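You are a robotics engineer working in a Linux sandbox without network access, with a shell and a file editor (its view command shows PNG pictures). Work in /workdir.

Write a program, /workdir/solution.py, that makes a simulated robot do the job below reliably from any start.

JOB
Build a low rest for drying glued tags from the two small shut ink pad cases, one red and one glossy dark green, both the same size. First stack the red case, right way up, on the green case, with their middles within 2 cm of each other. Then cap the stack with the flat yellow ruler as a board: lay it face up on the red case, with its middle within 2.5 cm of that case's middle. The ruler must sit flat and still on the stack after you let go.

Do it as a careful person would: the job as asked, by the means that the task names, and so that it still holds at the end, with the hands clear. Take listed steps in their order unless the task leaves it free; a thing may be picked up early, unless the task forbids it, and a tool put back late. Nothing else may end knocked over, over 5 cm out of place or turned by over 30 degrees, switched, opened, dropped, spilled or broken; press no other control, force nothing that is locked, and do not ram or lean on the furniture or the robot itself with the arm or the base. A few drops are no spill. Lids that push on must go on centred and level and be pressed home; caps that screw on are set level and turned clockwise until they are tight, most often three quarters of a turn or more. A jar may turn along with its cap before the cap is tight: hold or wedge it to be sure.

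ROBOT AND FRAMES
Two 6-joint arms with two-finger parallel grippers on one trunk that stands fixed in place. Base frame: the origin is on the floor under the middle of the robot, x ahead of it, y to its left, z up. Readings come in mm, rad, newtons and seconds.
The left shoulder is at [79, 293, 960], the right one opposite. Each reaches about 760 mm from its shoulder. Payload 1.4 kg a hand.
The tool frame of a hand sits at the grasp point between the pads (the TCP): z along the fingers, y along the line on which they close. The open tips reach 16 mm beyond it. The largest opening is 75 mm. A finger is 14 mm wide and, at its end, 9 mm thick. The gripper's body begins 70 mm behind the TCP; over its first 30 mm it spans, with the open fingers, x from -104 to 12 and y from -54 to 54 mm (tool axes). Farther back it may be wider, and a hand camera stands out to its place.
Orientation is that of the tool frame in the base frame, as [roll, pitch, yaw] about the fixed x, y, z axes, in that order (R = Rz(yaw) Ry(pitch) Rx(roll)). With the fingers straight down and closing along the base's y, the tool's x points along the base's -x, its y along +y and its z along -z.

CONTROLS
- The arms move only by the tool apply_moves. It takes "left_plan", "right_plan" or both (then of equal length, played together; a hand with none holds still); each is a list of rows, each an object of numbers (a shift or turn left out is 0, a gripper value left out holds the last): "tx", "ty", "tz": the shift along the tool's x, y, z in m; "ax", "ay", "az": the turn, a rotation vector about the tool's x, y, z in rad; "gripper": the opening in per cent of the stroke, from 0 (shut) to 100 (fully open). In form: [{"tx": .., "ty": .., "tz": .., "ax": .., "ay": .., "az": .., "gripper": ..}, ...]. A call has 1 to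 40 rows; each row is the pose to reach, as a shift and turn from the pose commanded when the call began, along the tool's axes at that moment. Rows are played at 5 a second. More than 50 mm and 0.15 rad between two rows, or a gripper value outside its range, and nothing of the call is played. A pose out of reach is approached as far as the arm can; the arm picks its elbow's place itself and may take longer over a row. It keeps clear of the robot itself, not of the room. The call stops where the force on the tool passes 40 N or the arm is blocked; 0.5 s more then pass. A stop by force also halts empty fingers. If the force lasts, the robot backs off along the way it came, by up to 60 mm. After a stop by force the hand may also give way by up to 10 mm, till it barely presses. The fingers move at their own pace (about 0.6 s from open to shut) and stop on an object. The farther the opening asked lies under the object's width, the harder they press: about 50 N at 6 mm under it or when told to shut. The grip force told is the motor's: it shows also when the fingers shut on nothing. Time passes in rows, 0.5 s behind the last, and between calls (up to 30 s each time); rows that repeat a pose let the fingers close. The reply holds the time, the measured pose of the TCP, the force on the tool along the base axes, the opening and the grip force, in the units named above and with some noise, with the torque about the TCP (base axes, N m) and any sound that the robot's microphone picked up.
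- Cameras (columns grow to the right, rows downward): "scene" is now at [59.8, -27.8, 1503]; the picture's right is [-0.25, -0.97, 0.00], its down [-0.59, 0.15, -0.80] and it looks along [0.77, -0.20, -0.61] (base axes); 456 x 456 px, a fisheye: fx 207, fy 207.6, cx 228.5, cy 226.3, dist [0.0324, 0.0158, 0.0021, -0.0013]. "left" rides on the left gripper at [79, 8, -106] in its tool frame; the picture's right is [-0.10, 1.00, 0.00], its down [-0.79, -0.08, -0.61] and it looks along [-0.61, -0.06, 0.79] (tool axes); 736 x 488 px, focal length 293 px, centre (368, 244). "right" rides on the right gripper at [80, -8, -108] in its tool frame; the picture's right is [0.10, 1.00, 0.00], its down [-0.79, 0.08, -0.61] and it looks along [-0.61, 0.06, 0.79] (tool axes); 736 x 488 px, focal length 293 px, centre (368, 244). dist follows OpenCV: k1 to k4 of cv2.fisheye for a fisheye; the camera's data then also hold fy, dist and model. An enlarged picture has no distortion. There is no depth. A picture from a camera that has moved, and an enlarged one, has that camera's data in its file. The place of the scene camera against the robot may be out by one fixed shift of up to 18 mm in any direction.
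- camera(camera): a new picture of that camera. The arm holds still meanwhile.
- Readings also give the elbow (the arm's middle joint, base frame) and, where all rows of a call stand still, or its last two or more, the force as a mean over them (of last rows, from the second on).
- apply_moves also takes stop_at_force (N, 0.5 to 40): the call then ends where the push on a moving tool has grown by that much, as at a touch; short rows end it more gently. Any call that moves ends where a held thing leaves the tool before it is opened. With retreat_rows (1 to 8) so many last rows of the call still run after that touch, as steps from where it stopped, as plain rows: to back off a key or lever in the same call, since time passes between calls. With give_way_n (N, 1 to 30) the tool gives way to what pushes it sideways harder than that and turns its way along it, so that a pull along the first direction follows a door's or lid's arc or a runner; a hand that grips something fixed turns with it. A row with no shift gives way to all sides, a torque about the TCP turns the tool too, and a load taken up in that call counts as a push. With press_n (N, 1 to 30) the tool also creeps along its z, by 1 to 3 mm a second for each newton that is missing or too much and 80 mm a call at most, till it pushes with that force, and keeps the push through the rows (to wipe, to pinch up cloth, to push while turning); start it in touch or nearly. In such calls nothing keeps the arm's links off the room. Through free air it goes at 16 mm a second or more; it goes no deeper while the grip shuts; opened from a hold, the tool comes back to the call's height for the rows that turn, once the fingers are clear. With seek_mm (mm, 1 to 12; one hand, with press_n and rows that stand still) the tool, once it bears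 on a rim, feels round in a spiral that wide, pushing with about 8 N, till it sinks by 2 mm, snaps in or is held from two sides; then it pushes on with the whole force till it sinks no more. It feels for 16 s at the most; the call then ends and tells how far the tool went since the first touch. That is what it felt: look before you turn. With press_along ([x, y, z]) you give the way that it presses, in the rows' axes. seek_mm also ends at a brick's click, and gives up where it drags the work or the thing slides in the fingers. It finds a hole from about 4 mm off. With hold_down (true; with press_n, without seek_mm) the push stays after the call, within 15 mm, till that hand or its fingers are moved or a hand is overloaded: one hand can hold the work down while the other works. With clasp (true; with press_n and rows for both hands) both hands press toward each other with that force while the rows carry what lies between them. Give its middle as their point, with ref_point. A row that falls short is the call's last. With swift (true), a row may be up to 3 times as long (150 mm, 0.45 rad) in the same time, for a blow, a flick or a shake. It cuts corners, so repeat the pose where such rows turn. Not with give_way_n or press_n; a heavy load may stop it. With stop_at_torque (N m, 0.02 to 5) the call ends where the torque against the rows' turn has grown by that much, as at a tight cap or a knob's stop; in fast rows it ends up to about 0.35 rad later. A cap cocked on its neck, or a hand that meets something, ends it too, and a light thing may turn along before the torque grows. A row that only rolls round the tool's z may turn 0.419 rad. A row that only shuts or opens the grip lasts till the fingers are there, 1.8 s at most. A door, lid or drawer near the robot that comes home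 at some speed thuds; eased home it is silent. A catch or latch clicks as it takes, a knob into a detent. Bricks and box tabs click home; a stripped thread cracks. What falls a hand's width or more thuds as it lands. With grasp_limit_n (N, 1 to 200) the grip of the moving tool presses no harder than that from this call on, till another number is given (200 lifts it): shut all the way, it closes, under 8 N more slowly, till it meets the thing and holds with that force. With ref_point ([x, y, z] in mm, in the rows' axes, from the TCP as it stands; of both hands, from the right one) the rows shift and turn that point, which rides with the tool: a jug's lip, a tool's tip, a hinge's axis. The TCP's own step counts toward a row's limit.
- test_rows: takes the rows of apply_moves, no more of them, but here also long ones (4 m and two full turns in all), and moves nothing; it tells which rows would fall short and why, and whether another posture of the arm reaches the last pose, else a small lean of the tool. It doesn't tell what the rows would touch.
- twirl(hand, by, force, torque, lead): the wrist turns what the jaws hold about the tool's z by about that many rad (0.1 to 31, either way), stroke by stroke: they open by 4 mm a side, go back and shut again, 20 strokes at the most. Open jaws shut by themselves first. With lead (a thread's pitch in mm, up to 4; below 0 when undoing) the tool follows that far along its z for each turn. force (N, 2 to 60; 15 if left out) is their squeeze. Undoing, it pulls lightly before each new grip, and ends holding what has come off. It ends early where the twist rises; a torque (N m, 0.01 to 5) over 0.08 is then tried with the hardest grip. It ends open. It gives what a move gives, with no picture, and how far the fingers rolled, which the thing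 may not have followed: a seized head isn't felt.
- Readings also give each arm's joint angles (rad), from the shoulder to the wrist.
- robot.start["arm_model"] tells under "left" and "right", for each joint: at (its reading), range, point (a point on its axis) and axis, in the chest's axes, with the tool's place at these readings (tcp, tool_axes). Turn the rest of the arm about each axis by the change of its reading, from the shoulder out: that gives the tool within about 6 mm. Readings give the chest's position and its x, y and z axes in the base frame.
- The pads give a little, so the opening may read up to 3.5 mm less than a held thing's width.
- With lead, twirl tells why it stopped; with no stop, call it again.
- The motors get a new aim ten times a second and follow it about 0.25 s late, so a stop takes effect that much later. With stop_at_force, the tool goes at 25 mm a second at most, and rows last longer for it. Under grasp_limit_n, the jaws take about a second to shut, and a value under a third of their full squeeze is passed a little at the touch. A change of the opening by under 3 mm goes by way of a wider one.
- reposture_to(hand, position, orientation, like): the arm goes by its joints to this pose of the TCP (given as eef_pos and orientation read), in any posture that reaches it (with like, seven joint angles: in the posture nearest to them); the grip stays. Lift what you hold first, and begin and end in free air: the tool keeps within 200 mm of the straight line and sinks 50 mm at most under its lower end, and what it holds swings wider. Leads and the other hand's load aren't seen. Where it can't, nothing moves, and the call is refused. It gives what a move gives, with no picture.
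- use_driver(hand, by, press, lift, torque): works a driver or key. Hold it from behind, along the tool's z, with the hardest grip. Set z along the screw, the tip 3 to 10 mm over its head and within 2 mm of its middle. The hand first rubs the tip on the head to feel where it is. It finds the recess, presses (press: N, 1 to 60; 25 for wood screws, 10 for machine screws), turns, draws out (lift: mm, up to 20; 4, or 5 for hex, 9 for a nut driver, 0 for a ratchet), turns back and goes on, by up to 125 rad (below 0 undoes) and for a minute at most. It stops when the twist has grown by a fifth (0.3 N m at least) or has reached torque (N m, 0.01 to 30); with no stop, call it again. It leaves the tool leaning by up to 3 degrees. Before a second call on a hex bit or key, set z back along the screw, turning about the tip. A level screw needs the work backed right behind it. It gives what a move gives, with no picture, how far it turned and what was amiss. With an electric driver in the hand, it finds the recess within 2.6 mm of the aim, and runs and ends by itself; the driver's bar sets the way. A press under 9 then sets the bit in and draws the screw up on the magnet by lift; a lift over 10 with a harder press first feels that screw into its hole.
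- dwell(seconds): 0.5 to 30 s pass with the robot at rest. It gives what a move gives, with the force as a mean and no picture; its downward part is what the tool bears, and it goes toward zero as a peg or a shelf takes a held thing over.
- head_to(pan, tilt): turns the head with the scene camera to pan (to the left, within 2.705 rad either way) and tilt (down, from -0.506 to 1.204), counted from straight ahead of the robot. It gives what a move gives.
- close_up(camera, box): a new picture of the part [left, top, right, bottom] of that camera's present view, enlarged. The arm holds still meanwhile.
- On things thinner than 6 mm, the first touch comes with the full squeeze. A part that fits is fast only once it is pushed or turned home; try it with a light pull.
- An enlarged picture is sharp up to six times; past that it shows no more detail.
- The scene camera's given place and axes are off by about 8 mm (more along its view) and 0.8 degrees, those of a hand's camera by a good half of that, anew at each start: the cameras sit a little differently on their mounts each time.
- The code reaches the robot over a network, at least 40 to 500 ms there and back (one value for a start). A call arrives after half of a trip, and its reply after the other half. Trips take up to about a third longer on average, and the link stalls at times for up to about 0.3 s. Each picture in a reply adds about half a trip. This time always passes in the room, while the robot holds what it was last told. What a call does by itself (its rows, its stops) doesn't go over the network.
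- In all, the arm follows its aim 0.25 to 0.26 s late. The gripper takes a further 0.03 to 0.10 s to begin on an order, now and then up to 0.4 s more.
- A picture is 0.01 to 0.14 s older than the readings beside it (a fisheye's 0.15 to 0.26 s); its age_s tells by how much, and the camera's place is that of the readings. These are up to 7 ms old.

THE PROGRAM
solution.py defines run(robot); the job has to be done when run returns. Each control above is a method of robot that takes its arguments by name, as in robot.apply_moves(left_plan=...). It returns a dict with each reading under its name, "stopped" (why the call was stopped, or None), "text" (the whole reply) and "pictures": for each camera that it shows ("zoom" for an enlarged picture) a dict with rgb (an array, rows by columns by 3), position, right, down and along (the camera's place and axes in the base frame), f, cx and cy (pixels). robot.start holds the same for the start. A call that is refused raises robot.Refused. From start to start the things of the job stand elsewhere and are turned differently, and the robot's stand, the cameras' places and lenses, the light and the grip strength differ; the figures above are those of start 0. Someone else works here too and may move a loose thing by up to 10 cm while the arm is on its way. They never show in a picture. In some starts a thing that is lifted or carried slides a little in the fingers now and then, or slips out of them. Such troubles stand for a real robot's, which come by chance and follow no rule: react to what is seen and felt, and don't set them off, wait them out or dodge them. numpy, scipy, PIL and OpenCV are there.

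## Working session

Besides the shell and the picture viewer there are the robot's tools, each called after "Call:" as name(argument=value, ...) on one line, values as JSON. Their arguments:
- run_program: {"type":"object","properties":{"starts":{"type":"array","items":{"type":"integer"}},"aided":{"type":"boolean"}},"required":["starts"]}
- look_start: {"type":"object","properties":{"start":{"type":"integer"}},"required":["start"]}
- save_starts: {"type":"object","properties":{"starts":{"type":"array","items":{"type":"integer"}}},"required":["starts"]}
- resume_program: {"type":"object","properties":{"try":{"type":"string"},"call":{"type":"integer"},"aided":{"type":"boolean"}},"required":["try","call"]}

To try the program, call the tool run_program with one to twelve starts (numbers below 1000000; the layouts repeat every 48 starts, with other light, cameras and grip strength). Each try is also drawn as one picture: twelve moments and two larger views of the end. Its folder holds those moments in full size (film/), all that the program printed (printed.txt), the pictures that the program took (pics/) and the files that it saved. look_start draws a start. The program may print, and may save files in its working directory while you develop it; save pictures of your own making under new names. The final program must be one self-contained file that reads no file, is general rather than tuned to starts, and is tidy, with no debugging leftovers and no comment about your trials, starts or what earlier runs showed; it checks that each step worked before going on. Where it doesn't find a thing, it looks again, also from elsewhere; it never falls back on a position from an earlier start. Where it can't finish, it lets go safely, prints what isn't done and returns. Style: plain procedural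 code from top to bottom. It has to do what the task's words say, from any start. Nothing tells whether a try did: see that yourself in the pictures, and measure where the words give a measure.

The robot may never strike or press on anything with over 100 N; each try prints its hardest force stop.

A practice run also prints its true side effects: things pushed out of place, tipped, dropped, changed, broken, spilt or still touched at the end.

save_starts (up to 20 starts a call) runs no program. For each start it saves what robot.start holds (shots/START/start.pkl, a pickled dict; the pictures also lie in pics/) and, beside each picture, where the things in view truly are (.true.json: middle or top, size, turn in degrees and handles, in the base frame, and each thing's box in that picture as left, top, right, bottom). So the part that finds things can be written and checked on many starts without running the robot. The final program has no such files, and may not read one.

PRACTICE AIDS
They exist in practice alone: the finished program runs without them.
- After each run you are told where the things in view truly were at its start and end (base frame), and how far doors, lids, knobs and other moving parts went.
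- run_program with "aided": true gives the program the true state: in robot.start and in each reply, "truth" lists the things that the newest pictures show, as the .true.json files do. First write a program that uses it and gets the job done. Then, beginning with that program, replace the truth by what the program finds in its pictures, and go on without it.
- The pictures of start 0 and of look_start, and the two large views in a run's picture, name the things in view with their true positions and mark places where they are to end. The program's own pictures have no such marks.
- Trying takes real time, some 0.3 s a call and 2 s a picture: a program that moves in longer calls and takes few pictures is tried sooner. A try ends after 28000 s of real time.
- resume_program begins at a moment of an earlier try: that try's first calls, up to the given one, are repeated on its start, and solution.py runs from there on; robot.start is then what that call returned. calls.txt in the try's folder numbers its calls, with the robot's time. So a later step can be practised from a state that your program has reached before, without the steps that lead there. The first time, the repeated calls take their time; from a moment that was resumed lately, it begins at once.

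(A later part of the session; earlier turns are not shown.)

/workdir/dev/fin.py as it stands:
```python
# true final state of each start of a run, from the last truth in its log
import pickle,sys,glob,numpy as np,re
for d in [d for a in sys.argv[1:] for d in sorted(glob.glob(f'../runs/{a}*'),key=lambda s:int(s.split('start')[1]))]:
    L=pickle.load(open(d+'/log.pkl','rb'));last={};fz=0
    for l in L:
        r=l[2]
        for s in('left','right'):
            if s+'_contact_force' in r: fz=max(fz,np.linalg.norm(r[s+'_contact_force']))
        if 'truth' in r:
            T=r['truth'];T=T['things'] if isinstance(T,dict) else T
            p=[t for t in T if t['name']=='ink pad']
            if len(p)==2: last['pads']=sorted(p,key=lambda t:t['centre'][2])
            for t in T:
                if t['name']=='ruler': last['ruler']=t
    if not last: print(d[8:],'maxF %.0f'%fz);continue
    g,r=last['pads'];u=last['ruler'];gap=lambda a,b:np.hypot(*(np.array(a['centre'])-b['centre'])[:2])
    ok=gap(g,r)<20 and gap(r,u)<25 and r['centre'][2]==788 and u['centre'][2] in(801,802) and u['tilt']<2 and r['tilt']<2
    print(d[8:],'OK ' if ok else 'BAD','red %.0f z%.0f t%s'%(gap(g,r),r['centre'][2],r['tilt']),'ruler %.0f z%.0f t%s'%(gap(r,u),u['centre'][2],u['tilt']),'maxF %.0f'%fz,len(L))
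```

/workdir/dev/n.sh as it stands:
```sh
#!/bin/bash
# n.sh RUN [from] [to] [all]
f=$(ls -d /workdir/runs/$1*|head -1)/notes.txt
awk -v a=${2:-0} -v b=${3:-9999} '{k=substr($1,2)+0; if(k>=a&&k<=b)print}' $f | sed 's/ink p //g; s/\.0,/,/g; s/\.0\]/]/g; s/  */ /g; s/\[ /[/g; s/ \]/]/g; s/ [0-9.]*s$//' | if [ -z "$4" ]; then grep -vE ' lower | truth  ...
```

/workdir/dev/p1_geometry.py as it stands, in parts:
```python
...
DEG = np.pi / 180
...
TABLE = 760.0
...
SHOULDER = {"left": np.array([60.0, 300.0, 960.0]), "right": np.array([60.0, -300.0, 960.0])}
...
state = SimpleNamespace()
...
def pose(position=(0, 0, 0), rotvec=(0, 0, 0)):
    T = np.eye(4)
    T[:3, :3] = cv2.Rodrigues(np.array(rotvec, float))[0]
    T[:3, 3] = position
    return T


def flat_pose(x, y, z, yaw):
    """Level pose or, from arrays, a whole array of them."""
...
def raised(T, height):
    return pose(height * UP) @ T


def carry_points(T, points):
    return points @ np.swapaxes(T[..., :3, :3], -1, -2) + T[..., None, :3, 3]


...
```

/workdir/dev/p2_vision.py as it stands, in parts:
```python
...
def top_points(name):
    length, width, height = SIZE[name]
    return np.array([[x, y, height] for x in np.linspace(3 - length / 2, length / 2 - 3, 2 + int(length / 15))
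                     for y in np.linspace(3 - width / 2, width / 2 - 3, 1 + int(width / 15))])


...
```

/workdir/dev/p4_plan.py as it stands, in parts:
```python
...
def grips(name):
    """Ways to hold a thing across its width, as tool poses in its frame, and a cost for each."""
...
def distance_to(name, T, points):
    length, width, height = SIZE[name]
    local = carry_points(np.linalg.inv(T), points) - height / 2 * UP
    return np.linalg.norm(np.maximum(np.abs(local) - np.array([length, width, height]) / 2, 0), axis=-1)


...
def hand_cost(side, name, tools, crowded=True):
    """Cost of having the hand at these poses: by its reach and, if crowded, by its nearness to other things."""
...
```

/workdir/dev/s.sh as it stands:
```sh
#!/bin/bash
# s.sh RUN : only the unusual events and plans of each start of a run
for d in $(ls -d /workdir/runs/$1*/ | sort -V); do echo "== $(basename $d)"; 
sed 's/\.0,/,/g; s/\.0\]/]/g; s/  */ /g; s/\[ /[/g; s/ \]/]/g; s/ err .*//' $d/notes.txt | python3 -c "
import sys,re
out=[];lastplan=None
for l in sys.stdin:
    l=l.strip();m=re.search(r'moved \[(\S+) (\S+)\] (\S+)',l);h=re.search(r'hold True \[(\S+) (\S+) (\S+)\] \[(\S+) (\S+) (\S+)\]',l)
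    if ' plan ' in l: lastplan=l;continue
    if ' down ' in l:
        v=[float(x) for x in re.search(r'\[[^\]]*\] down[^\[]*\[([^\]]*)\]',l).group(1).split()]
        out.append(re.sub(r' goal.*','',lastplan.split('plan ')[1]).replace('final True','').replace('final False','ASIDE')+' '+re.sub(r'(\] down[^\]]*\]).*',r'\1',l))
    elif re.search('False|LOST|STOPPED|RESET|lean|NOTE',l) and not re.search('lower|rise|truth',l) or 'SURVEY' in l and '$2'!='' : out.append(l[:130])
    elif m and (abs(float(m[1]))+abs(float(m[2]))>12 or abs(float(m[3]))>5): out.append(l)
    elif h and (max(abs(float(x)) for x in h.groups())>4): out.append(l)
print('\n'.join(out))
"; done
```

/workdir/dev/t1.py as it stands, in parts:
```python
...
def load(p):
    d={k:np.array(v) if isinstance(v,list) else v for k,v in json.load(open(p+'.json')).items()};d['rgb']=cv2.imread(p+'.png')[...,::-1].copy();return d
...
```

```bash
cd /workdir/dev; python fin.py 020; ./s.sh 020 | grep -v " down False True \| down True True \| down True \[\| down False \[\|AIM RESET\|STOPPED.*left the tool" | cut -c1-120; python acc.py 020 | sed -E 's/^([0-9.]+) .* ([0-9]+ru \[[^]]*\] true.*)/\1 \2/'
```

```text
020_start16 OK  red 3 z788 t0 ruler 4 z801 t0 maxF 16 107
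020_start24 OK  red 5 z788 t0 ruler 4 z801 t0 maxF 14 141
020_start25 OK  red 4 z788 t0 ruler 4 z801 t0 maxF 12 166
020_start26 OK  red 4 z788 t0 ruler 0 z801 t0 maxF 11 115
020_start27 OK  red 6 z788 t0 ruler 3 z801 t0 maxF 14 100
020_start28 OK  red 5 z788 t0 ruler 4 z801 t0 maxF 10 91
020_start29 OK  red 2 z788 t0 ruler 1 z801 t0 maxF 14 188
020_start31 OK  red 4 z788 t0 ruler 1 z801 t0 maxF 12 147
== 020_start16
[42] hold True [-4.8 0. 0.9] [0. -0.1 0.] red sunk -1.7
[82] look right red False
[83] NOTE far end 0.00 1.0 0.04040654
== 020_start24
[14] look left red False
[20] look left red True [566.9 -94.5 760.] 11 moved [5.4 -58.8] 0.3
[39] hold False [0. 0. 0.] [-0. 0. -0.] red sunk inf
[39] NOTE loose inf
[40] LOST 0.00
[118] look left red False
[119] NOTE far end 4.00 1.0 0.048340842
== 020_start25
[62] look left ruler False
[68] look left ruler True [494.6 58.8 760.] 158 moved [-13. 61.2] -1.3
[143] NOTE far end -4.00 1.0 0.08797737
== 020_start26
[89] look right red False
[90] NOTE far end 0.00 1.0 0.0058582355
== 020_start27
[87] look right red False
[88] NOTE far end 0.00 1.0 0.15284075
[94] LOST 0.00
== 020_start28
[85] LOST 0.20
== 020_start29
[14] look left red False
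[20] look left red True [745.2 81.3 760.] -8 moved [78.2 51.2] 6.7
[24] look left red False
[30] look left red False
[50] hold True [-3.7 0. -8.9] [0. 1.1 -0.] red sunk 8.2
[165] NOTE far end 2.00 1.0 0.021708624
== 020_start31
[84] LOST 0.00
[117] NOTE far end 2.00 1.0 0.04076116
20.16 94ru [2 -2 0] true [2 -3 2]
20.24 128ru [-4 2 0] true [-4 2 4]
20.25 153ru [1 -2 -0] true [2 -3 0]
20.26 102ru [0 -0 1] true [-0 -1 0]
20.27 33re [-0 1 -1] 35re [3 3 -5] 46re [4 3 -5] true [6 3 1] 85ru [-0 -2 -1] 87ru [-1 -2 -2]
20.28 32re [-1 -1 -0] 34re [2 -0 -1] 46re [1 0 -1] true [5 0 1] 84ru [-2 -2 -3]
20.29 175ru [0 -1 -1] true [-0 -1 0]
20.31 134ru [3 1 -2] true [1 1 0]
```

```bash
cd /workdir/dev; cat > moves.py <<'P'
import pickle,sys,glob,numpy as np
LAY={}
for d in sorted(glob.glob('../runs/0[12][0-9]_*')):
    try: L=pickle.load(open(d+'/log.pkl','rb'))
    except Exception: continue
    if len(L[0])<3 or 'truth' not in L[0][2]: continue
    last={};first={};gr=False
    for i,l in enumerate(L):
        r=l[2]
        if any(r.get(s+'_gripper_force',0)>10 for s in('left','right')): held=i
        else: held=locals().get('held',-99) if i else -99
        if 'truth' not in r or not r.get('pictures'): continue
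        T=r['truth'];T=T['things'] if isinstance(T,dict) else T
        for t in T:
            n=t['name']
            if n=='ink pad':
                c=[u for u in T if 'pad lid' in u['name'] and np.linalg.norm(np.array(u['centre'])-t['centre']-[0,0,10])<5]
                if not c: continue
                n=c[0]['name'].split()[0]
            elif n!='ruler': continue
            p=np.r_[t['centre'],t['yaw']];first.setdefault(n,p)
            if n in last and np.linalg.norm(p[:2]-last[n][1][:2])>15 and held<last[n][0]-8: print(d[8:],n,last[n][0],i,last[n][1][[0,1,3]],'->',(p-last[n][1])[[0,1,3]],'%.0f'%np.linalg.norm(p[:2]-last[n][1][:2]))
            last[n]=(i,p)
    if len(first)==3: LAY[int(d.split('start')[1])%48]=first
pickle.dump(LAY,open('lay.pkl','wb'));print(sorted(LAY))
P
python moves.py
```

```text
015_start5 red 12 14 [ 594.   48. -174.] -> [-51. -18.  -2.] 54
017_start15 red 10 12 [583. -20.  40.] -> [-37.  54.   2.] 65
017_start21 red 12 14 [611.  57. -67.] -> [-52.  39.   4.] 65
018_start11 red 12 14 [422. -22.  87.] -> [75.  2.  1.] 75
018_start7 red 10 12 [390.  61. -13.] -> [ 97. -12.  -4.] 98
018_start9 red 12 14 [ 467.   11. -134.] -> [ 66. -26.   1.] 71
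018_start9 red 14 20 [ 533.  -15. -133.] -> [24. -9.  1.] 26
019_start17 red 45 47 [497. -16. 117.] -> [-30.  81.  -2.] 86
019_start18 red 10 12 [397. -86. 138.] -> [75. -4.  4.] 75
019_start22 red 10 12 [ 499. -113.  170.] -> [-2. 51. -6.] 51
019_start23 ruler 61 63 [424. 132.  62.] -> [57. -1. -1.] 57
020_start24 red 12 14 [548. -33.  11.] -> [ 16. -57.   0.] 59
020_start25 ruler 60 62 [512. 118. -21.] -> [-12. -65.  -1.] 66
020_start29 red 12 14 [657.  47. 166.] -> [90. 30.  6.] 95
[0, 1, 2, 3, 4, 5, 6, 7, 8, 9, 10, 11, 12, 13, 14, 15, 16, 17, 18, 19, 20, 21, 22, 23, 24, 25, 26, 27, 28, 29, 30, 31]
```

```bash
cd /workdir/dev; cat > feas.py <<'P'
import pickle,sys,glob,copy,json
from multiprocessing import Pool
exec(open('p1_geometry.py').read()+open('p2_vision.py').read()+open('p3_motion.py').read()+open('p4_plan.py').read())
np.set_printoptions(suppress=True,linewidth=200,precision=0)
state.error={'left':np.zeros(7),'right':np.zeros(7)};state.held=None
state.mount={s:pose((80,0,-107)) for s in SHOULDER}
LAY=pickle.load(open('lay.pkl','rb'))
def one(s):
    rng=np.random.default_rng(s);out=[];cnt={'red':[0,0],'ruler':[0,0]}
    for name in('red','ruler'):
        tools,gc=grips(name)
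        for k in range(150):
            th={n:flat_pose(*p[:2],TABLE,p[3]*DEG) for n,p in LAY[s].items()}
            if name=='ruler': th['red']=raised(th['green'],20)
            a=rng.uniform(0,2*np.pi);d=rng.uniform(50,100);th[name]=pose((d*np.cos(a),d*np.sin(a),0))@th[name]@flat_pose(0,0,0,rng.uniform(-6,6)*DEG)
            P=carry_points(th[name],top_points(name)*[1.05,1.2,0]+[0,0,1])
            if min(distance_to(o,T,P).min() for o,T in th.items() if o!=name)<10: continue
            state.things=th;c=[(gc+hand_cost(side,name,th[name]@tools)).min() for side in SHOULDER];cnt[name][0]+=1
            if min(c)==np.inf:
                cnt[name][1]+=1;free=min((gc+hand_cost(side,name,th[name]@tools,False)).min() for side in SHOULDER)
                out.append((name,'crowd' if free<np.inf else 'reach'))
    return s,cnt,{k:out.count(k) for k in set(out)}
with Pool(2) as p:
    R=p.map(one,sorted(LAY))
for s,c,o in R:
    if o: print(s,LAY[s]['red'],o,c)
for n in('red','ruler'): print(n,sum(c[n][1] for _,c,_ in R)/sum(c[n][0] for _,c,_ in R))
P
OMP_NUM_THREADS=1 python feas.py
```

```text
3 [ 532.   43.  768. -100.] {('red', 'reach'): 5} {'red': [138, 5], 'ruler': [150, 0]}
21 [611.  57. 768. -67.] {('red', 'reach'): 19} {'red': [134, 19], 'ruler': [150, 0]}
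29 [657.  47. 768. 166.] {('red', 'reach'): 9} {'red': [148, 9], 'ruler': [150, 0]}
red 0.008379888268156424
ruler 0.0
```

```bash
cd /workdir/dev; cat > edge.py <<'P'
import pickle,sys,glob,numpy as np
for d in [d for a in sys.argv[1:] for d in sorted(glob.glob(f'../runs/{a}*'))]:
    L=pickle.load(open(d+'/log.pkl','rb'));S=pickle.load(open(d+'/snap.pkl','rb'));A=[]
    for l in L:
        T=l[2].get('truth',[]);A+=T['things'] if isinstance(T,dict) else T
    c=[t for t in A if t['name']=='card scrap'][0]['centre'];e=c[0]+c[1]-440;m={}
    for s in S:
        h=s[5]['held']
        if h: p=s[4][h.name][:3,3];m[h.name]=min(m.get(h.name,999),(p[0]+p[1]-e)/2**.5)
    g=S[-1][4]['green'][:3,3];print(d[9:].replace('_start','.'),'g%.0f'%((g[0]+g[1]-e)/2**.5),*['%s%.0f'%(k[:2],v) for k,v in m.items()],end=' | ')
P
python edge.py 017 018 019 020; echo; grep -h -B1 -A0 "LOST" ../runs/0{17,18,19,20}*/notes.txt | grep -v "^--" | grep -v "AIM RESET" | cut -c1-60 | tr '\n' ';' | cut -c1-1500; echo; for r in 020_start27 020_start28 020_start31 020_start24; do grep -n "" ../runs/$r/calls.txt | head -0; ./n.sh $r 0 999 all | grep -B5 LOST | cut -c1-110 | grep -v truth; done
```

```text
17.0 g239 re120 ru164 | 17.15 g225 re126 ru137 | 17.21 g145 re124 ru147 | 17.30 g193 re148 ru98 | 17.4 g234 re46 ru160 | 17.8 g152 re16 ru121 | 18.10 g111 re70 ru115 | 18.11 g146 re99 ru148 | 18.12 g96 re55 ru96 | 18.13 g185 re154 ru168 | 18.14 g174 re37 ru99 | 18.4 g205 re38 ru128 | 18.7 g141 re89 ru69 | 18.9 g136 re86 ru57 | 19.10 g119 re76 ru90 | 19.16 g223 | 19.17 g101 re75 ru18 | 19.18 g92 re87 ru91 | 19.19 g210 re48 ru139 | 19.20 g140 re57 ru59 | 19.22 g112 re55 ru115 | 19.23 g90 re65 ru92 | 20.16 g219 re122 ru135 | 20.24 g226 re52 ru98 | 20.25 g197 re69 ru148 | 20.26 g83 re23 ru84 | 20.27 g96 re83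 ru101 | 20.28 g192 re49 ru154 | 20.29 g54 re54 ru54 | 20.31 g175 re42 ru157 | 
[32] LOST 0.00;[98] LOST 0.10;[181] LOST 0.00;[80] LOST 0.10;[29]   rise [  2.1   0.4 -10.8] [ 0.2 -0.2 -0.1];[30] LOST 45.40;[31] LOST 0.00;[30] LOST 0.00;[77] LOST 0.10;[110] LOST 0.00;[81] LOST 0.10;[116] LOST 0.00;[40] LOST 0.00;[94] down True [ 0.  -0.5 -6.1];[94] LOST 0.00;[85] LOST 0.20;[84] LOST 0.00;

[39] hold False [0. 0. 0.] [-0. 0. -0.] red sunk inf
[39] NOTE loose inf
[39] plan left cost 1.1 tilt 49 back 7 final False goal [567.6 -93.3 760.] 11
[40] STOPPED stopped in row 1 (left hand): the held thing left the tool; the commanded pose is now the measure
[40] AIM RESET 12.78
[40] LOST 0.00
```

```bash
cd /workdir/dev; ls; wc -l p*.py dbg.py; cat p1_geometry.py
```

```text
acc.py
ba.pkl
ba.py
ba2.py
base.py
ch.py
dbg.py
e1.py
e2.py
e3.py
e4.py
e5.py
e6.py
e7.py
edge.py
ef.py
em.py
ends.py
face.py
far.py
feas.py
fin.py
fit_005_start0.pkl
fit_005_start12.pkl
fm.pkl
fm.py
fm2.py
fr.py
hr.py
ims.pkl
kin.py
last.py
lay.pkl
look.py
low.py
mk.sh
moves.py
n.sh
ov.py
p1_geometry.py
p2_old.txt
p2_vision.py
p3_motion.py
p4_plan.py
p5_job.py
pl.py
reach.py
reg.py
replay.py
s.sh
show.py
sub.py
t.py
t1.py
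two.sh
v1.py
  191 p1_geometry.py
  596 p2_vision.py
  207 p3_motion.py
  146 p4_plan.py
  284 p5_job.py
   31 pl.py
   46 dbg.py
 1501 total
"""Stack the red ink pad case on the green one, then cap the stack with the ruler.

Lengths are in mm and angles in rad. A pose is a 4 x 4 matrix in the base frame. A thing's
frame lies in the middle of its underside, with x along its length.
"""
from types import SimpleNamespace

import cv2
import numpy as np
from scipy.optimize import linprog
from scipy.spatial.transform import Rotation

DEG = np.pi / 180
UP = np.array([0.0, 0.0, 1.0])

# The workplace.
TABLE = 760.0
SIZE = {"green": (78.0, 56.0, 20.0), "red": (78.0, 56.0, 20.0), "ruler": (312.0, 34.0, 3.0)}
TITLE = {"green": "the green case", "red": "the red case", "ruler": "the ruler"}
BELOW = {"green": (), "red": ("green",), "ruler": ("green", "red")}  # what a thing can lie on
LID_RIM = 11.0  # height at which a case's dark base ends and its coloured lid begins

# The robot.
SHOULDER = {"left": np.array([60.0, 300.0, 960.0]), "right": np.array([60.0, -300.0, 960.0])}
OTHER = {"left": "right", "right": "left"}
SHOULDER_OUT, UPPER_ARM, FOREARM, ELBOW_BEND, WRIST_LINK = 20.0, 264.0, 252.3, 0.2403, 74.0
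WRIST_IN_TOOL = np.array([-44.0, 0.0, -166.4])
PLATE = np.array([[x, y, 855] for x in (-150, 172) for y in (-400, 400)], float)  # what the arms stand on
STROKE = 75.0
# Finger geometry in tool axes, with y counted outward from the pad.
FINGER_EDGES = np.array([  # two ends of a visible edge, and the way into the finger
    [[6.1, 0.2, 12.1], [-2.1, 0.0, 11.4], [0, 1, 0]],
    [[-6.6, -0.1, 8.3], [-25.4, 0.5, -13.0], [0, 1, 0]],
    [[7.5, 3.2, 9.5], [7.5, 7.3, -13.1], [0, -1, 0]],
    [[7.7, 8.3, -17.4], [7.7, 14.8, -32.9], [0, -1, 0]]])
FINGER_HULL = np.array([[7, 0, 12], [-3, 0, 12], [7, 3, 11], [8, 8, -15], [8, 31, -70],
                        [8, 0, -70], [-25, 0, -13], [-66, 0, -70]], float)
BODY_HULL = np.array([[x, y, z] for x in (-104, -18) for y in (-54, 54) for z in (-68, -100)], float)

TIP_REACH, TIP_HALF_WIDTH = 14.0, 6.0
# Balls (x, y, z, radius) that fill a finger, and the gripper's body with its camera.
FINGER_BALLS = np.array([[3, 4, 11, 4], [-3, 4, 11, 4], [2, 6, -8, 6], [-15, 6, -10, 6], [-2, 10, -35, 10], [-33, 10, -35, 10]])
BODY_BALLS = np.array([[x, y, -84, 18] for x in (-88, -46, -4) for y in (-38, 0, 38)] + [[80, y, -107, 16] for y in (-8, 8)])

# How things are taken.
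OPENING = {"red": STROKE, "ruler": 50.0}
GRIP_RANGE = {"red": 22.0, "ruler": 60.0}  # how far from its middle a thing is still well held
TIP_CLEARANCE = {"red": 3.0, "ruler": 0.0}  # height of the fingertips over the thing's underside
LIFT = {"red": 40.0, "ruler": 70.0}
DETOUR_COST = 3.0
ROUNDS = 12

# Expected errors: of the head camera's axes and place; of an arm's joint offsets and place, and their drift.
HEAD_SPREAD = np.array([0.7 * DEG, 0.7 * DEG, 0.7 * DEG, 10.0, 10.0, 14.0])
ARM_SPREAD = np.array([1.0 * DEG, 3.5 * DEG, 3.0 * DEG, 4.5 * DEG, 20.0, 20.0, 10.0])
ARM_DRIFT = np.array([0.2 * DEG, 0.5 * DEG, 0.5 * DEG, 0.5 * DEG, 2.5, 2.5, 2.5])

state = SimpleNamespace()


# ---------------------------------------------------------------- geometry

def pose(position=(0, 0, 0), rotvec=(0, 0, 0)):
    T = np.eye(4)
    T[:3, :3] = cv2.Rodrigues(np.array(rotvec, float))[0]
    T[:3, 3] = position
    return T


def flat_pose(x, y, z, yaw):
    """Level pose or, from arrays, a whole array of them."""
    x, y, z, yaw = np.broadcast_arrays(x, y, z, yaw)
    T = np.zeros(x.shape + (4, 4))
    T[..., 0, 0] = T[..., 1, 1] = np.cos(yaw)
    T[..., 1, 0], T[..., 0, 1] = np.sin(yaw), -np.sin(yaw)
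    T[..., 2, 2] = T[..., 3, 3] = 1
    T[..., 0, 3], T[..., 1, 3], T[..., 2, 3] = x, y, z
    return T


def turn_about(point, rotvec):
    return pose(point, rotvec) @ pose(-point)


def raised(T, height):
    return pose(height * UP) @ T


def carry_points(T, points):
    return points @ np.swapaxes(T[..., :3, :3], -1, -2) + T[..., None, :3, 3]


def rotvec_of(T):
    return Rotation.from_matrix(T[:3, :3]).as_rotvec()


def heading(T):
    """Direction on the table that is square to the pose's y axis."""
    return np.arctan2(-T[..., 0, 1], T[..., 1, 1])


def wrap(angle, period=2 * np.pi):
    return (angle + period / 2) % period - period / 2


def corners(name):
    length, width, height = SIZE[name]
    return np.array([[i * length / 2, j * width / 2, k * height] for i in (-1, 1) for j in (-1, 1) for k in (0, 1)])


def grid(*axes):
    return [values.ravel() for values in np.meshgrid(*axes)]


def gap_between(A, B):
    """Level distance between the origins of two poses."""
    return np.linalg.norm(A[..., :2, 3] - B[..., :2, 3], axis=-1)


def alike(A, B, distance, angle):
    return gap_between(A, B) < distance and np.linalg.norm(rotvec_of(np.linalg.inv(A) @ B)) < angle


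def is_level(T):
    return T[2, 2] > np.cos(0.3 * DEG)


def resting(name, T):
    """The pose in which a thing lies at the place and heading of T: on the table, on another, or leaning on it."""
    length, width, _ = SIZE[name]
    level = flat_pose(*T[:2, 3], TABLE, heading(T))
    x, y = grid(np.linspace(-length / 2, length / 2, int(length / 4)), np.linspace(-width / 2, width / 2, 9))
    points, floor = carry_points(level, np.c_[x, y, 0 * x]), np.zeros(len(x))
    for other in set(BELOW[name]) & set(state.things):
        local = carry_points(np.linalg.inv(state.things[other]), points)
        over = (np.abs(local[:, :2]) < np.array(SIZE[other][:2]) / 2 - 3).all(1)
        floor = np.maximum(floor, over * (SIZE[other][2] - local[:, 2]))
    if not floor.any():
        return level
    rise, roll, height = linprog([0, 0, 1], -np.c_[x, y, np.ones(len(x))], -floor, bounds=(None, None)).x
    return level @ pose(height * UP, [np.arctan(roll), -np.arctan(rise), 0])


# ---------------------------------------------------------------- arm model

def wrist_axes(side, T):
    """Wrist centre, outward direction of the arm, and the wrist's pitch and yaw axes."""
    centre = T[..., :3, :3] @ WRIST_IN_TOOL + T[..., :3, 3]
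    out = (centre - SHOULDER[side]) * [1, 1, 0]
    out /= np.linalg.norm(out, axis=-1, keepdims=True)
    pitch_axis = np.cross(UP, out)
    yaw_axis = np.cross(pitch_axis, T[..., :3, 2])
    return centre, out, pitch_axis, yaw_axis / np.linalg.norm(yaw_axis, axis=-1, keepdims=True)


def bend(side, T, angles):
    """The tool's pose after turning the shoulder's yaw and the three wrist joints by these angles."""
    centre, _, pitch_axis, yaw_axis = wrist_axes(side, T)
    hinge = centre - WRIST_LINK * np.cross(yaw_axis, pitch_axis)
    return (turn_about(SHOULDER[side], angles[0] * UP) @ turn_about(hinge, angles[1] * pitch_axis)
            @ turn_about(centre, angles[2] * yaw_axis) @ turn_about(centre, angles[3] * T[:3, 2]) @ T)


def true_pose(side, read, error):
    """Where the tool is when it reads so; error holds four joint offsets and a shift."""
    return pose(error[4:]) @ bend(side, read, error[:4])


def read_pose(side, true):
    error = state.error[side]
    return bend(side, pose(-error[4:]) @ true, -error[:4])


def joint_room(side, T, as_read=False):
    """How far these tool poses are from the arm's limits, in mm of reach; a degree counts as 1.5 mm."""
    error = 0 * state.error[side] if as_read else state.error[side]
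    centre, out, pitch_axis, yaw_axis = wrist_axes(side, pose(-error[4:]) @ T)
    x_axis, z_axis = T[..., :3, 0], T[..., :3, 2]
    pitch = np.arctan2((z_axis * out).sum(-1), z_axis[..., 2]) % (2 * np.pi)
    yaw = np.arcsin(np.clip((z_axis * pitch_axis).sum(-1), -1, 1))
    roll = np.arctan2((np.cross(yaw_axis, x_axis) * z_axis).sum(-1), (yaw_axis * x_axis).sum(-1))
    arm = centre - SHOULDER[side]
    ahead = (arm * out).sum(-1) - SHOULDER_OUT - WRIST_LINK * np.sin(pitch)
    above = arm[..., 2] - WRIST_LINK * np.cos(pitch)
    span = np.hypot(ahead, above)
    elbow = np.arccos(np.clip((span ** 2 - UPPER_ARM ** 2 - FOREARM ** 2) / (2 * UPPER_ARM * FOREARM), -1, 1))
    lift = np.arctan2(ahead, above) - np.arctan2(FOREARM * np.sin(elbow), UPPER_ARM + FOREARM * np.cos(elbow))
    angles = np.minimum.reduce([1.536 - abs(pitch - lift - elbow - ELBOW_BEND - error[1]),
                                1.35 - abs(yaw + error[2]), 2.059 - abs(roll - error[3])])
    return np.minimum.reduce([UPPER_ARM + FOREARM - span, ahead - 120, 1.5 * angles / DEG])
```

```bash
cd /workdir/dev; cat p5_job.py
```

```text
# ---------------------------------------------------------------- the job

def holding():
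    """Tells whether the held thing is still in the fingers."""
    held = state.held
    if held and abs(state.reply[held.side + "_gripper_width"] - SIZE[held.name][1] + 1) > 5:
        note('LOST', state.reply[held.side + "_gripper_width"])
        state.held = None
    return state.held is not None


def look_at(side, name, near, lowest):
    """Bring the hand's camera to a view of a thing from above the tool pose near, and locate it."""
    opening = None if state.held else OPENING.get(name, STROKE) if state.calibrated[side] else STROKE
    for extra in (0, 50):
        if not move(side, viewpoint(side, name, near, lowest + extra), opening=opening):
            return False
        view = hand_view(side)
        if holding():
            check_hold(view)
        if locate(view, name):
            return True
    return False


def sight(side, name):
    """First look with an arm: steep and from high up, because its readings may still be far out."""
    place = state.things[name][:3, 3]
    out = place - SHOULDER[side]
    near = hand_pose(*place, np.arctan2(out[1], out[0]), np.interp(np.linalg.norm(out[:2]), [450, 700], [0.1, 0.5]))
    state.sighted[side] = look_at(side, name, near, 140)
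    return state.sighted[side]


def reach_for(plan, name):
    """Bring the open fingers down round a thing, watching that it stays put; tells whether they are there."""
    side, before = plan.side, state.things[name]
    up = before[:3, 2]

    def grasp(height=0.0):
        return pose(height * up) @ state.things[name] @ plan.grip

    def unmoved():
        return locate(hand_view(side), name, [state.things[name]]) and alike(before, state.things[name], 14, 6 * DEG)

    if not (move(side, raised(grasp(30), 30), grasp(30), step=20.0, opening=OPENING[name]) and unmoved()):
        return False
    on_table = before[2, 3] < TABLE + 1
    if not move(side, grasp(14), step=10.0):
        return False
    borne = lower(side, grasp(), -up, 0.0 if name == "red" else 8.0 if on_table else 4.0)
    there = unmoved()
    if there and name == "ruler":  # its ends are out of the hand's sight
        view = close_view(name, state.things[name])
        there = not runs_on(view, camera_pose(view, state.error["scene"]), state.things[name], view.clear, 14)
    left = miss(side, grasp())[0]
    note('down', borne, there, left, grasp()[:3, :3].T @ left)
    return there and abs(left @ grasp()[:3, 1]) < 8 and -left @ up < 5 and (borne or name == "red" or not on_table)


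def grip(side, name):
    """Shut the fingers on a thing and lift it; tells whether it came along."""
    origin = state.things.pop(name)
    T = np.linalg.inv(hand(side)) @ origin
    T = turn_about(T[:3, 3], np.cross(T[:3, 1], [0, np.sign(T[1, 1]), 0])) @ T  # the pads square and centre it
    T[1, 3] = 0
    state.held = SimpleNamespace(side=side, name=name, origin=origin, T=T, taken=T)
    state.grips += 1
    set_opening(side, 0, rows=7)
    note('width', state.reply[side + "_gripper_width"])
    if holding():
        check_hold(hand_view(side))
        state.held.taken = state.held.T
        rise(side, LIFT[name])
    if holding():
        check_hold(hand_view(side))
        return True
    set_opening(side, OPENING[name])
    rise(side, 55)
    return False


def take(side, name, support):
    """Pick a thing up in the way that best suits laying it on the support; tells whether it is held."""
    if not state.sighted[side] and not sight(side, name):
        return False
    for _ in range(4):
        plan = choose(name, support, [side])
        expected = state.things[name] @ plan.grip
        if plan.cost == np.inf or not look_at(side, name, expected, 70):
            return False
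        plan = choose(name, support, [side])
        note('plan', describe(plan))
        if plan.cost == np.inf:
            return False
        if alike(expected, state.things[name] @ plan.grip, 25, 15 * DEG):
            if reach_for(plan, name):
                return grip(side, name)
            rise(side, 55)
    return False


def plan_carry(support):
    """Where the held thing goes next: to its support or a spot on the table, and failing these straight down.

    A case that has sunk in the fingers can swing open and hang by its lid, so it is laid down for a new grip.
    """
    held = state.held
    loose = held.name == "red" and held.sunk > 6 and state.grips < 5
    if loose: note('NOTE loose', held.sunk)
    plan = choose(held.name, None if loose else support, [held.side])
    if plan.cost == np.inf:
        plan = choose(held.name, None, [held.side])
    if plan.cost == np.inf:
        plan.goal, plan.grip = resting(held.name, hand(held.side) @ held.T), np.linalg.inv(held.taken)
    note('plan', describe(plan))
    return plan


def set_down(plan, support):
    """Lower the held thing onto its goal, watching that the support stays put; tells whether it is there."""
    side, name = plan.side, state.held.name

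    def tool(height):
        return raised(plan.goal, height) @ plan.grip

    above = np.clip(-miss(side, tool(0))[0][2], 35, LIFT[name])
    if not (move(side, tool(above), tool(18), step=20.0) and holding()):
        return False
    view = hand_view(side)
    if check_hold(view):
        measured = np.linalg.inv(state.held.T)
        if hand_cost(side, name, (plan.goal @ measured)[None], crowded=not plan.final) < np.inf:
            plan.grip = measured
    if plan.final:
        before = state.things[support]
        locate(view, support)
        if not alike(before, state.things[support], 10, 10 * DEG):
            return False
        plan.goal = pose(state.things[support][:3, 3] - before[:3, 3]) @ plan.goal
    if plan.final and name == "ruler":
        T = hand(side) @ state.held.T
        view = close_view(name, T)
        far_end(view, camera_pose(view, state.error["scene"]), T, -np.sign(state.held.T[0, 0]))
    borne = lower(side, tool(0), -UP, 8.0 if name == "red" else 0.0)
    left = miss(side, tool(0))[0]
    note('down', borne, left)
    return not plan.final or (borne or name == "ruler") and left[2] > -10


def let_go():
    """Open the fingers, draw the hand back and see where the thing lies."""
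    side, name = state.held.side, state.held.name
    relax(side)
    check_hold(hand_view(side))
    state.things[name], state.held = resting(name, hand(side) @ state.held.T), None
    set_opening(side, SIZE[name][1] + 6, rows=3)
    set_opening(side, OPENING[name], rows=4)
    rise(side, 60)
    locate(hand_view(side), name)


def put(support):
    """Carry the held thing to its support and let go of it; if that can't be done, lay it on the table."""
    side = state.held.side
    for target in (support, support, support, None, None):
        plan = plan_carry(target)
        if plan.final:
            found = look_at(side, support, plan.goal @ plan.grip, 45 if support == "green" else 35)
            if not holding():
                return
            plan = plan_carry(support if found and (support == "green" or state.things[support][2, 3] > TABLE + 10) else None)
        if set_down(plan, support):
            break
        if holding():
            rise(side, 30)
        if not holding():
            return
    if holding():
        let_go()


def turn_over():
    """Turn the held ruler over by passing it to the other hand; it stays held if that can't be done."""
    giver, taker = state.held.side, OTHER[state.held.side]
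    plan = handover()
    note('NOTE handover', plan.cost, plan.give[:3, 3], plan.takes[0][:3, 3])
    if plan.cost == np.inf or not (move(giver, raised(plan.give, 35), plan.give, step=20.0) and holding()):
        return
    takes = [pose(-miss(giver, plan.give)[0]) @ plan.takes[0]] + plan.takes[1:]
    before = takes[0] @ pose((0, 0, -70))
    if not (move(taker, raised(before, 80), before, opening=OPENING["ruler"]) and move(taker, takes[0], step=12.0)):
        park(taker)
        return
    push_aim(taker, *miss(taker, takes[0]))
    set_opening(taker, 0, rows=7)
    set_opening(giver, OPENING["ruler"])
    state.held = None
    move(giver, hand(giver) @ pose((0, 0, -70)), step=15.0)
    park(giver)
    move(taker, *takes[1:], step=20.0)
    set_opening(taker, 25)
    move(taker, hand(taker) @ pose((0, 0, -70)), step=10.0)


def unseen():
    return [name for name in SIZE if name not in state.seen]


def survey():
    """Find all things: with the head camera, and what that doesn't show with those of the hands."""
    state.seen = set()
    for side in SHOULDER:
        park(side)
    for pan in (0.0, 0.5, -0.5):
        if unseen():
            turn_head(pan, 0.95)
            view = head_view([560 * np.cos(pan), 560 * np.sin(pan), TABLE], 85)
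            if not pan:
                state.wide = view
            for name in 2 * list(SIZE)[::-1]:
                if name in unseen() and not (name in state.things and locate(close_view(name, state.things[name]), name)):
                    find_anywhere(view, name)
    for side, sign in (("right", -1), ("left", 1)):
        for x, y, tilt in ((530, 130, 0.5), (380, 130, 0.1), (500, 330, 0.5)):
            if unseen():
                move(side, hand_pose(x, sign * y, TABLE + 190, np.arctan2(sign * (y - 300), x), tilt), opening=STROKE)
                view = hand_view(side)
                for name in unseen():
                    if not (name in state.things and locate(view, name)):
                        find_anywhere(view, name)
        park(side)


def lies_on(name, support, within):
    T, base = state.things[name], state.things[support]
    return is_level(T) and abs(T[2, 3] - base[2, 3] - SIZE[support][2]) < 3 and gap_between(T, base) < within


def next_step():
    """The thing to move next and its support, or None when the job is done."""
    if not lies_on("red", "green", 16):
        return ("ruler", None) if state.things["ruler"][2, 3] > TABLE + 1 else ("red", "green")
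    if not state.face_up:
        return "ruler", None
    return None if lies_on("ruler", "red", 19) else ("ruler", "red")


def build():
    """Look and carry in turn until the rest stands; gives what is amiss, or None."""
    for turn in range(ROUNDS + 1):
        survey()
        note('SURVEY', unseen(), 'gaps', [round(float(gap_between(state.things[a], state.things[b])), 1) for a, b in (('red', 'green'), ('ruler', 'red')) if len(state.things) == 3])
        if unseen():
            return "could not find " + " and ".join(TITLE[name] for name in unseen())
        step = next_step()
        if step is None:
            return None
        name, support = step
        plan = choose(name, support, SHOULDER)
        if plan.cost == np.inf:  # an arm's reach is known well only once it has looked for itself
            for side in SHOULDER:
                sight(side, name)
                park(side)
            plan = choose(name, support, SHOULDER)
        note('plan', describe(plan))
        if plan.cost == np.inf or turn == ROUNDS:
            return f"could not lay {TITLE[name]} on {TITLE.get(support, 'the table')}"
        turning = name == "ruler" and not state.face_up
        if turning:
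            sight(OTHER[plan.side], name)
            park(OTHER[plan.side])
        if take(plan.side, name, support) and turning:
            turn_over()
        if holding():
            put(support)


def run(robot):
    begin(robot)
    trouble = build()
    print(f"Not done: {trouble}." if trouble else "The red case lies on the green one, and the ruler on top.")
```

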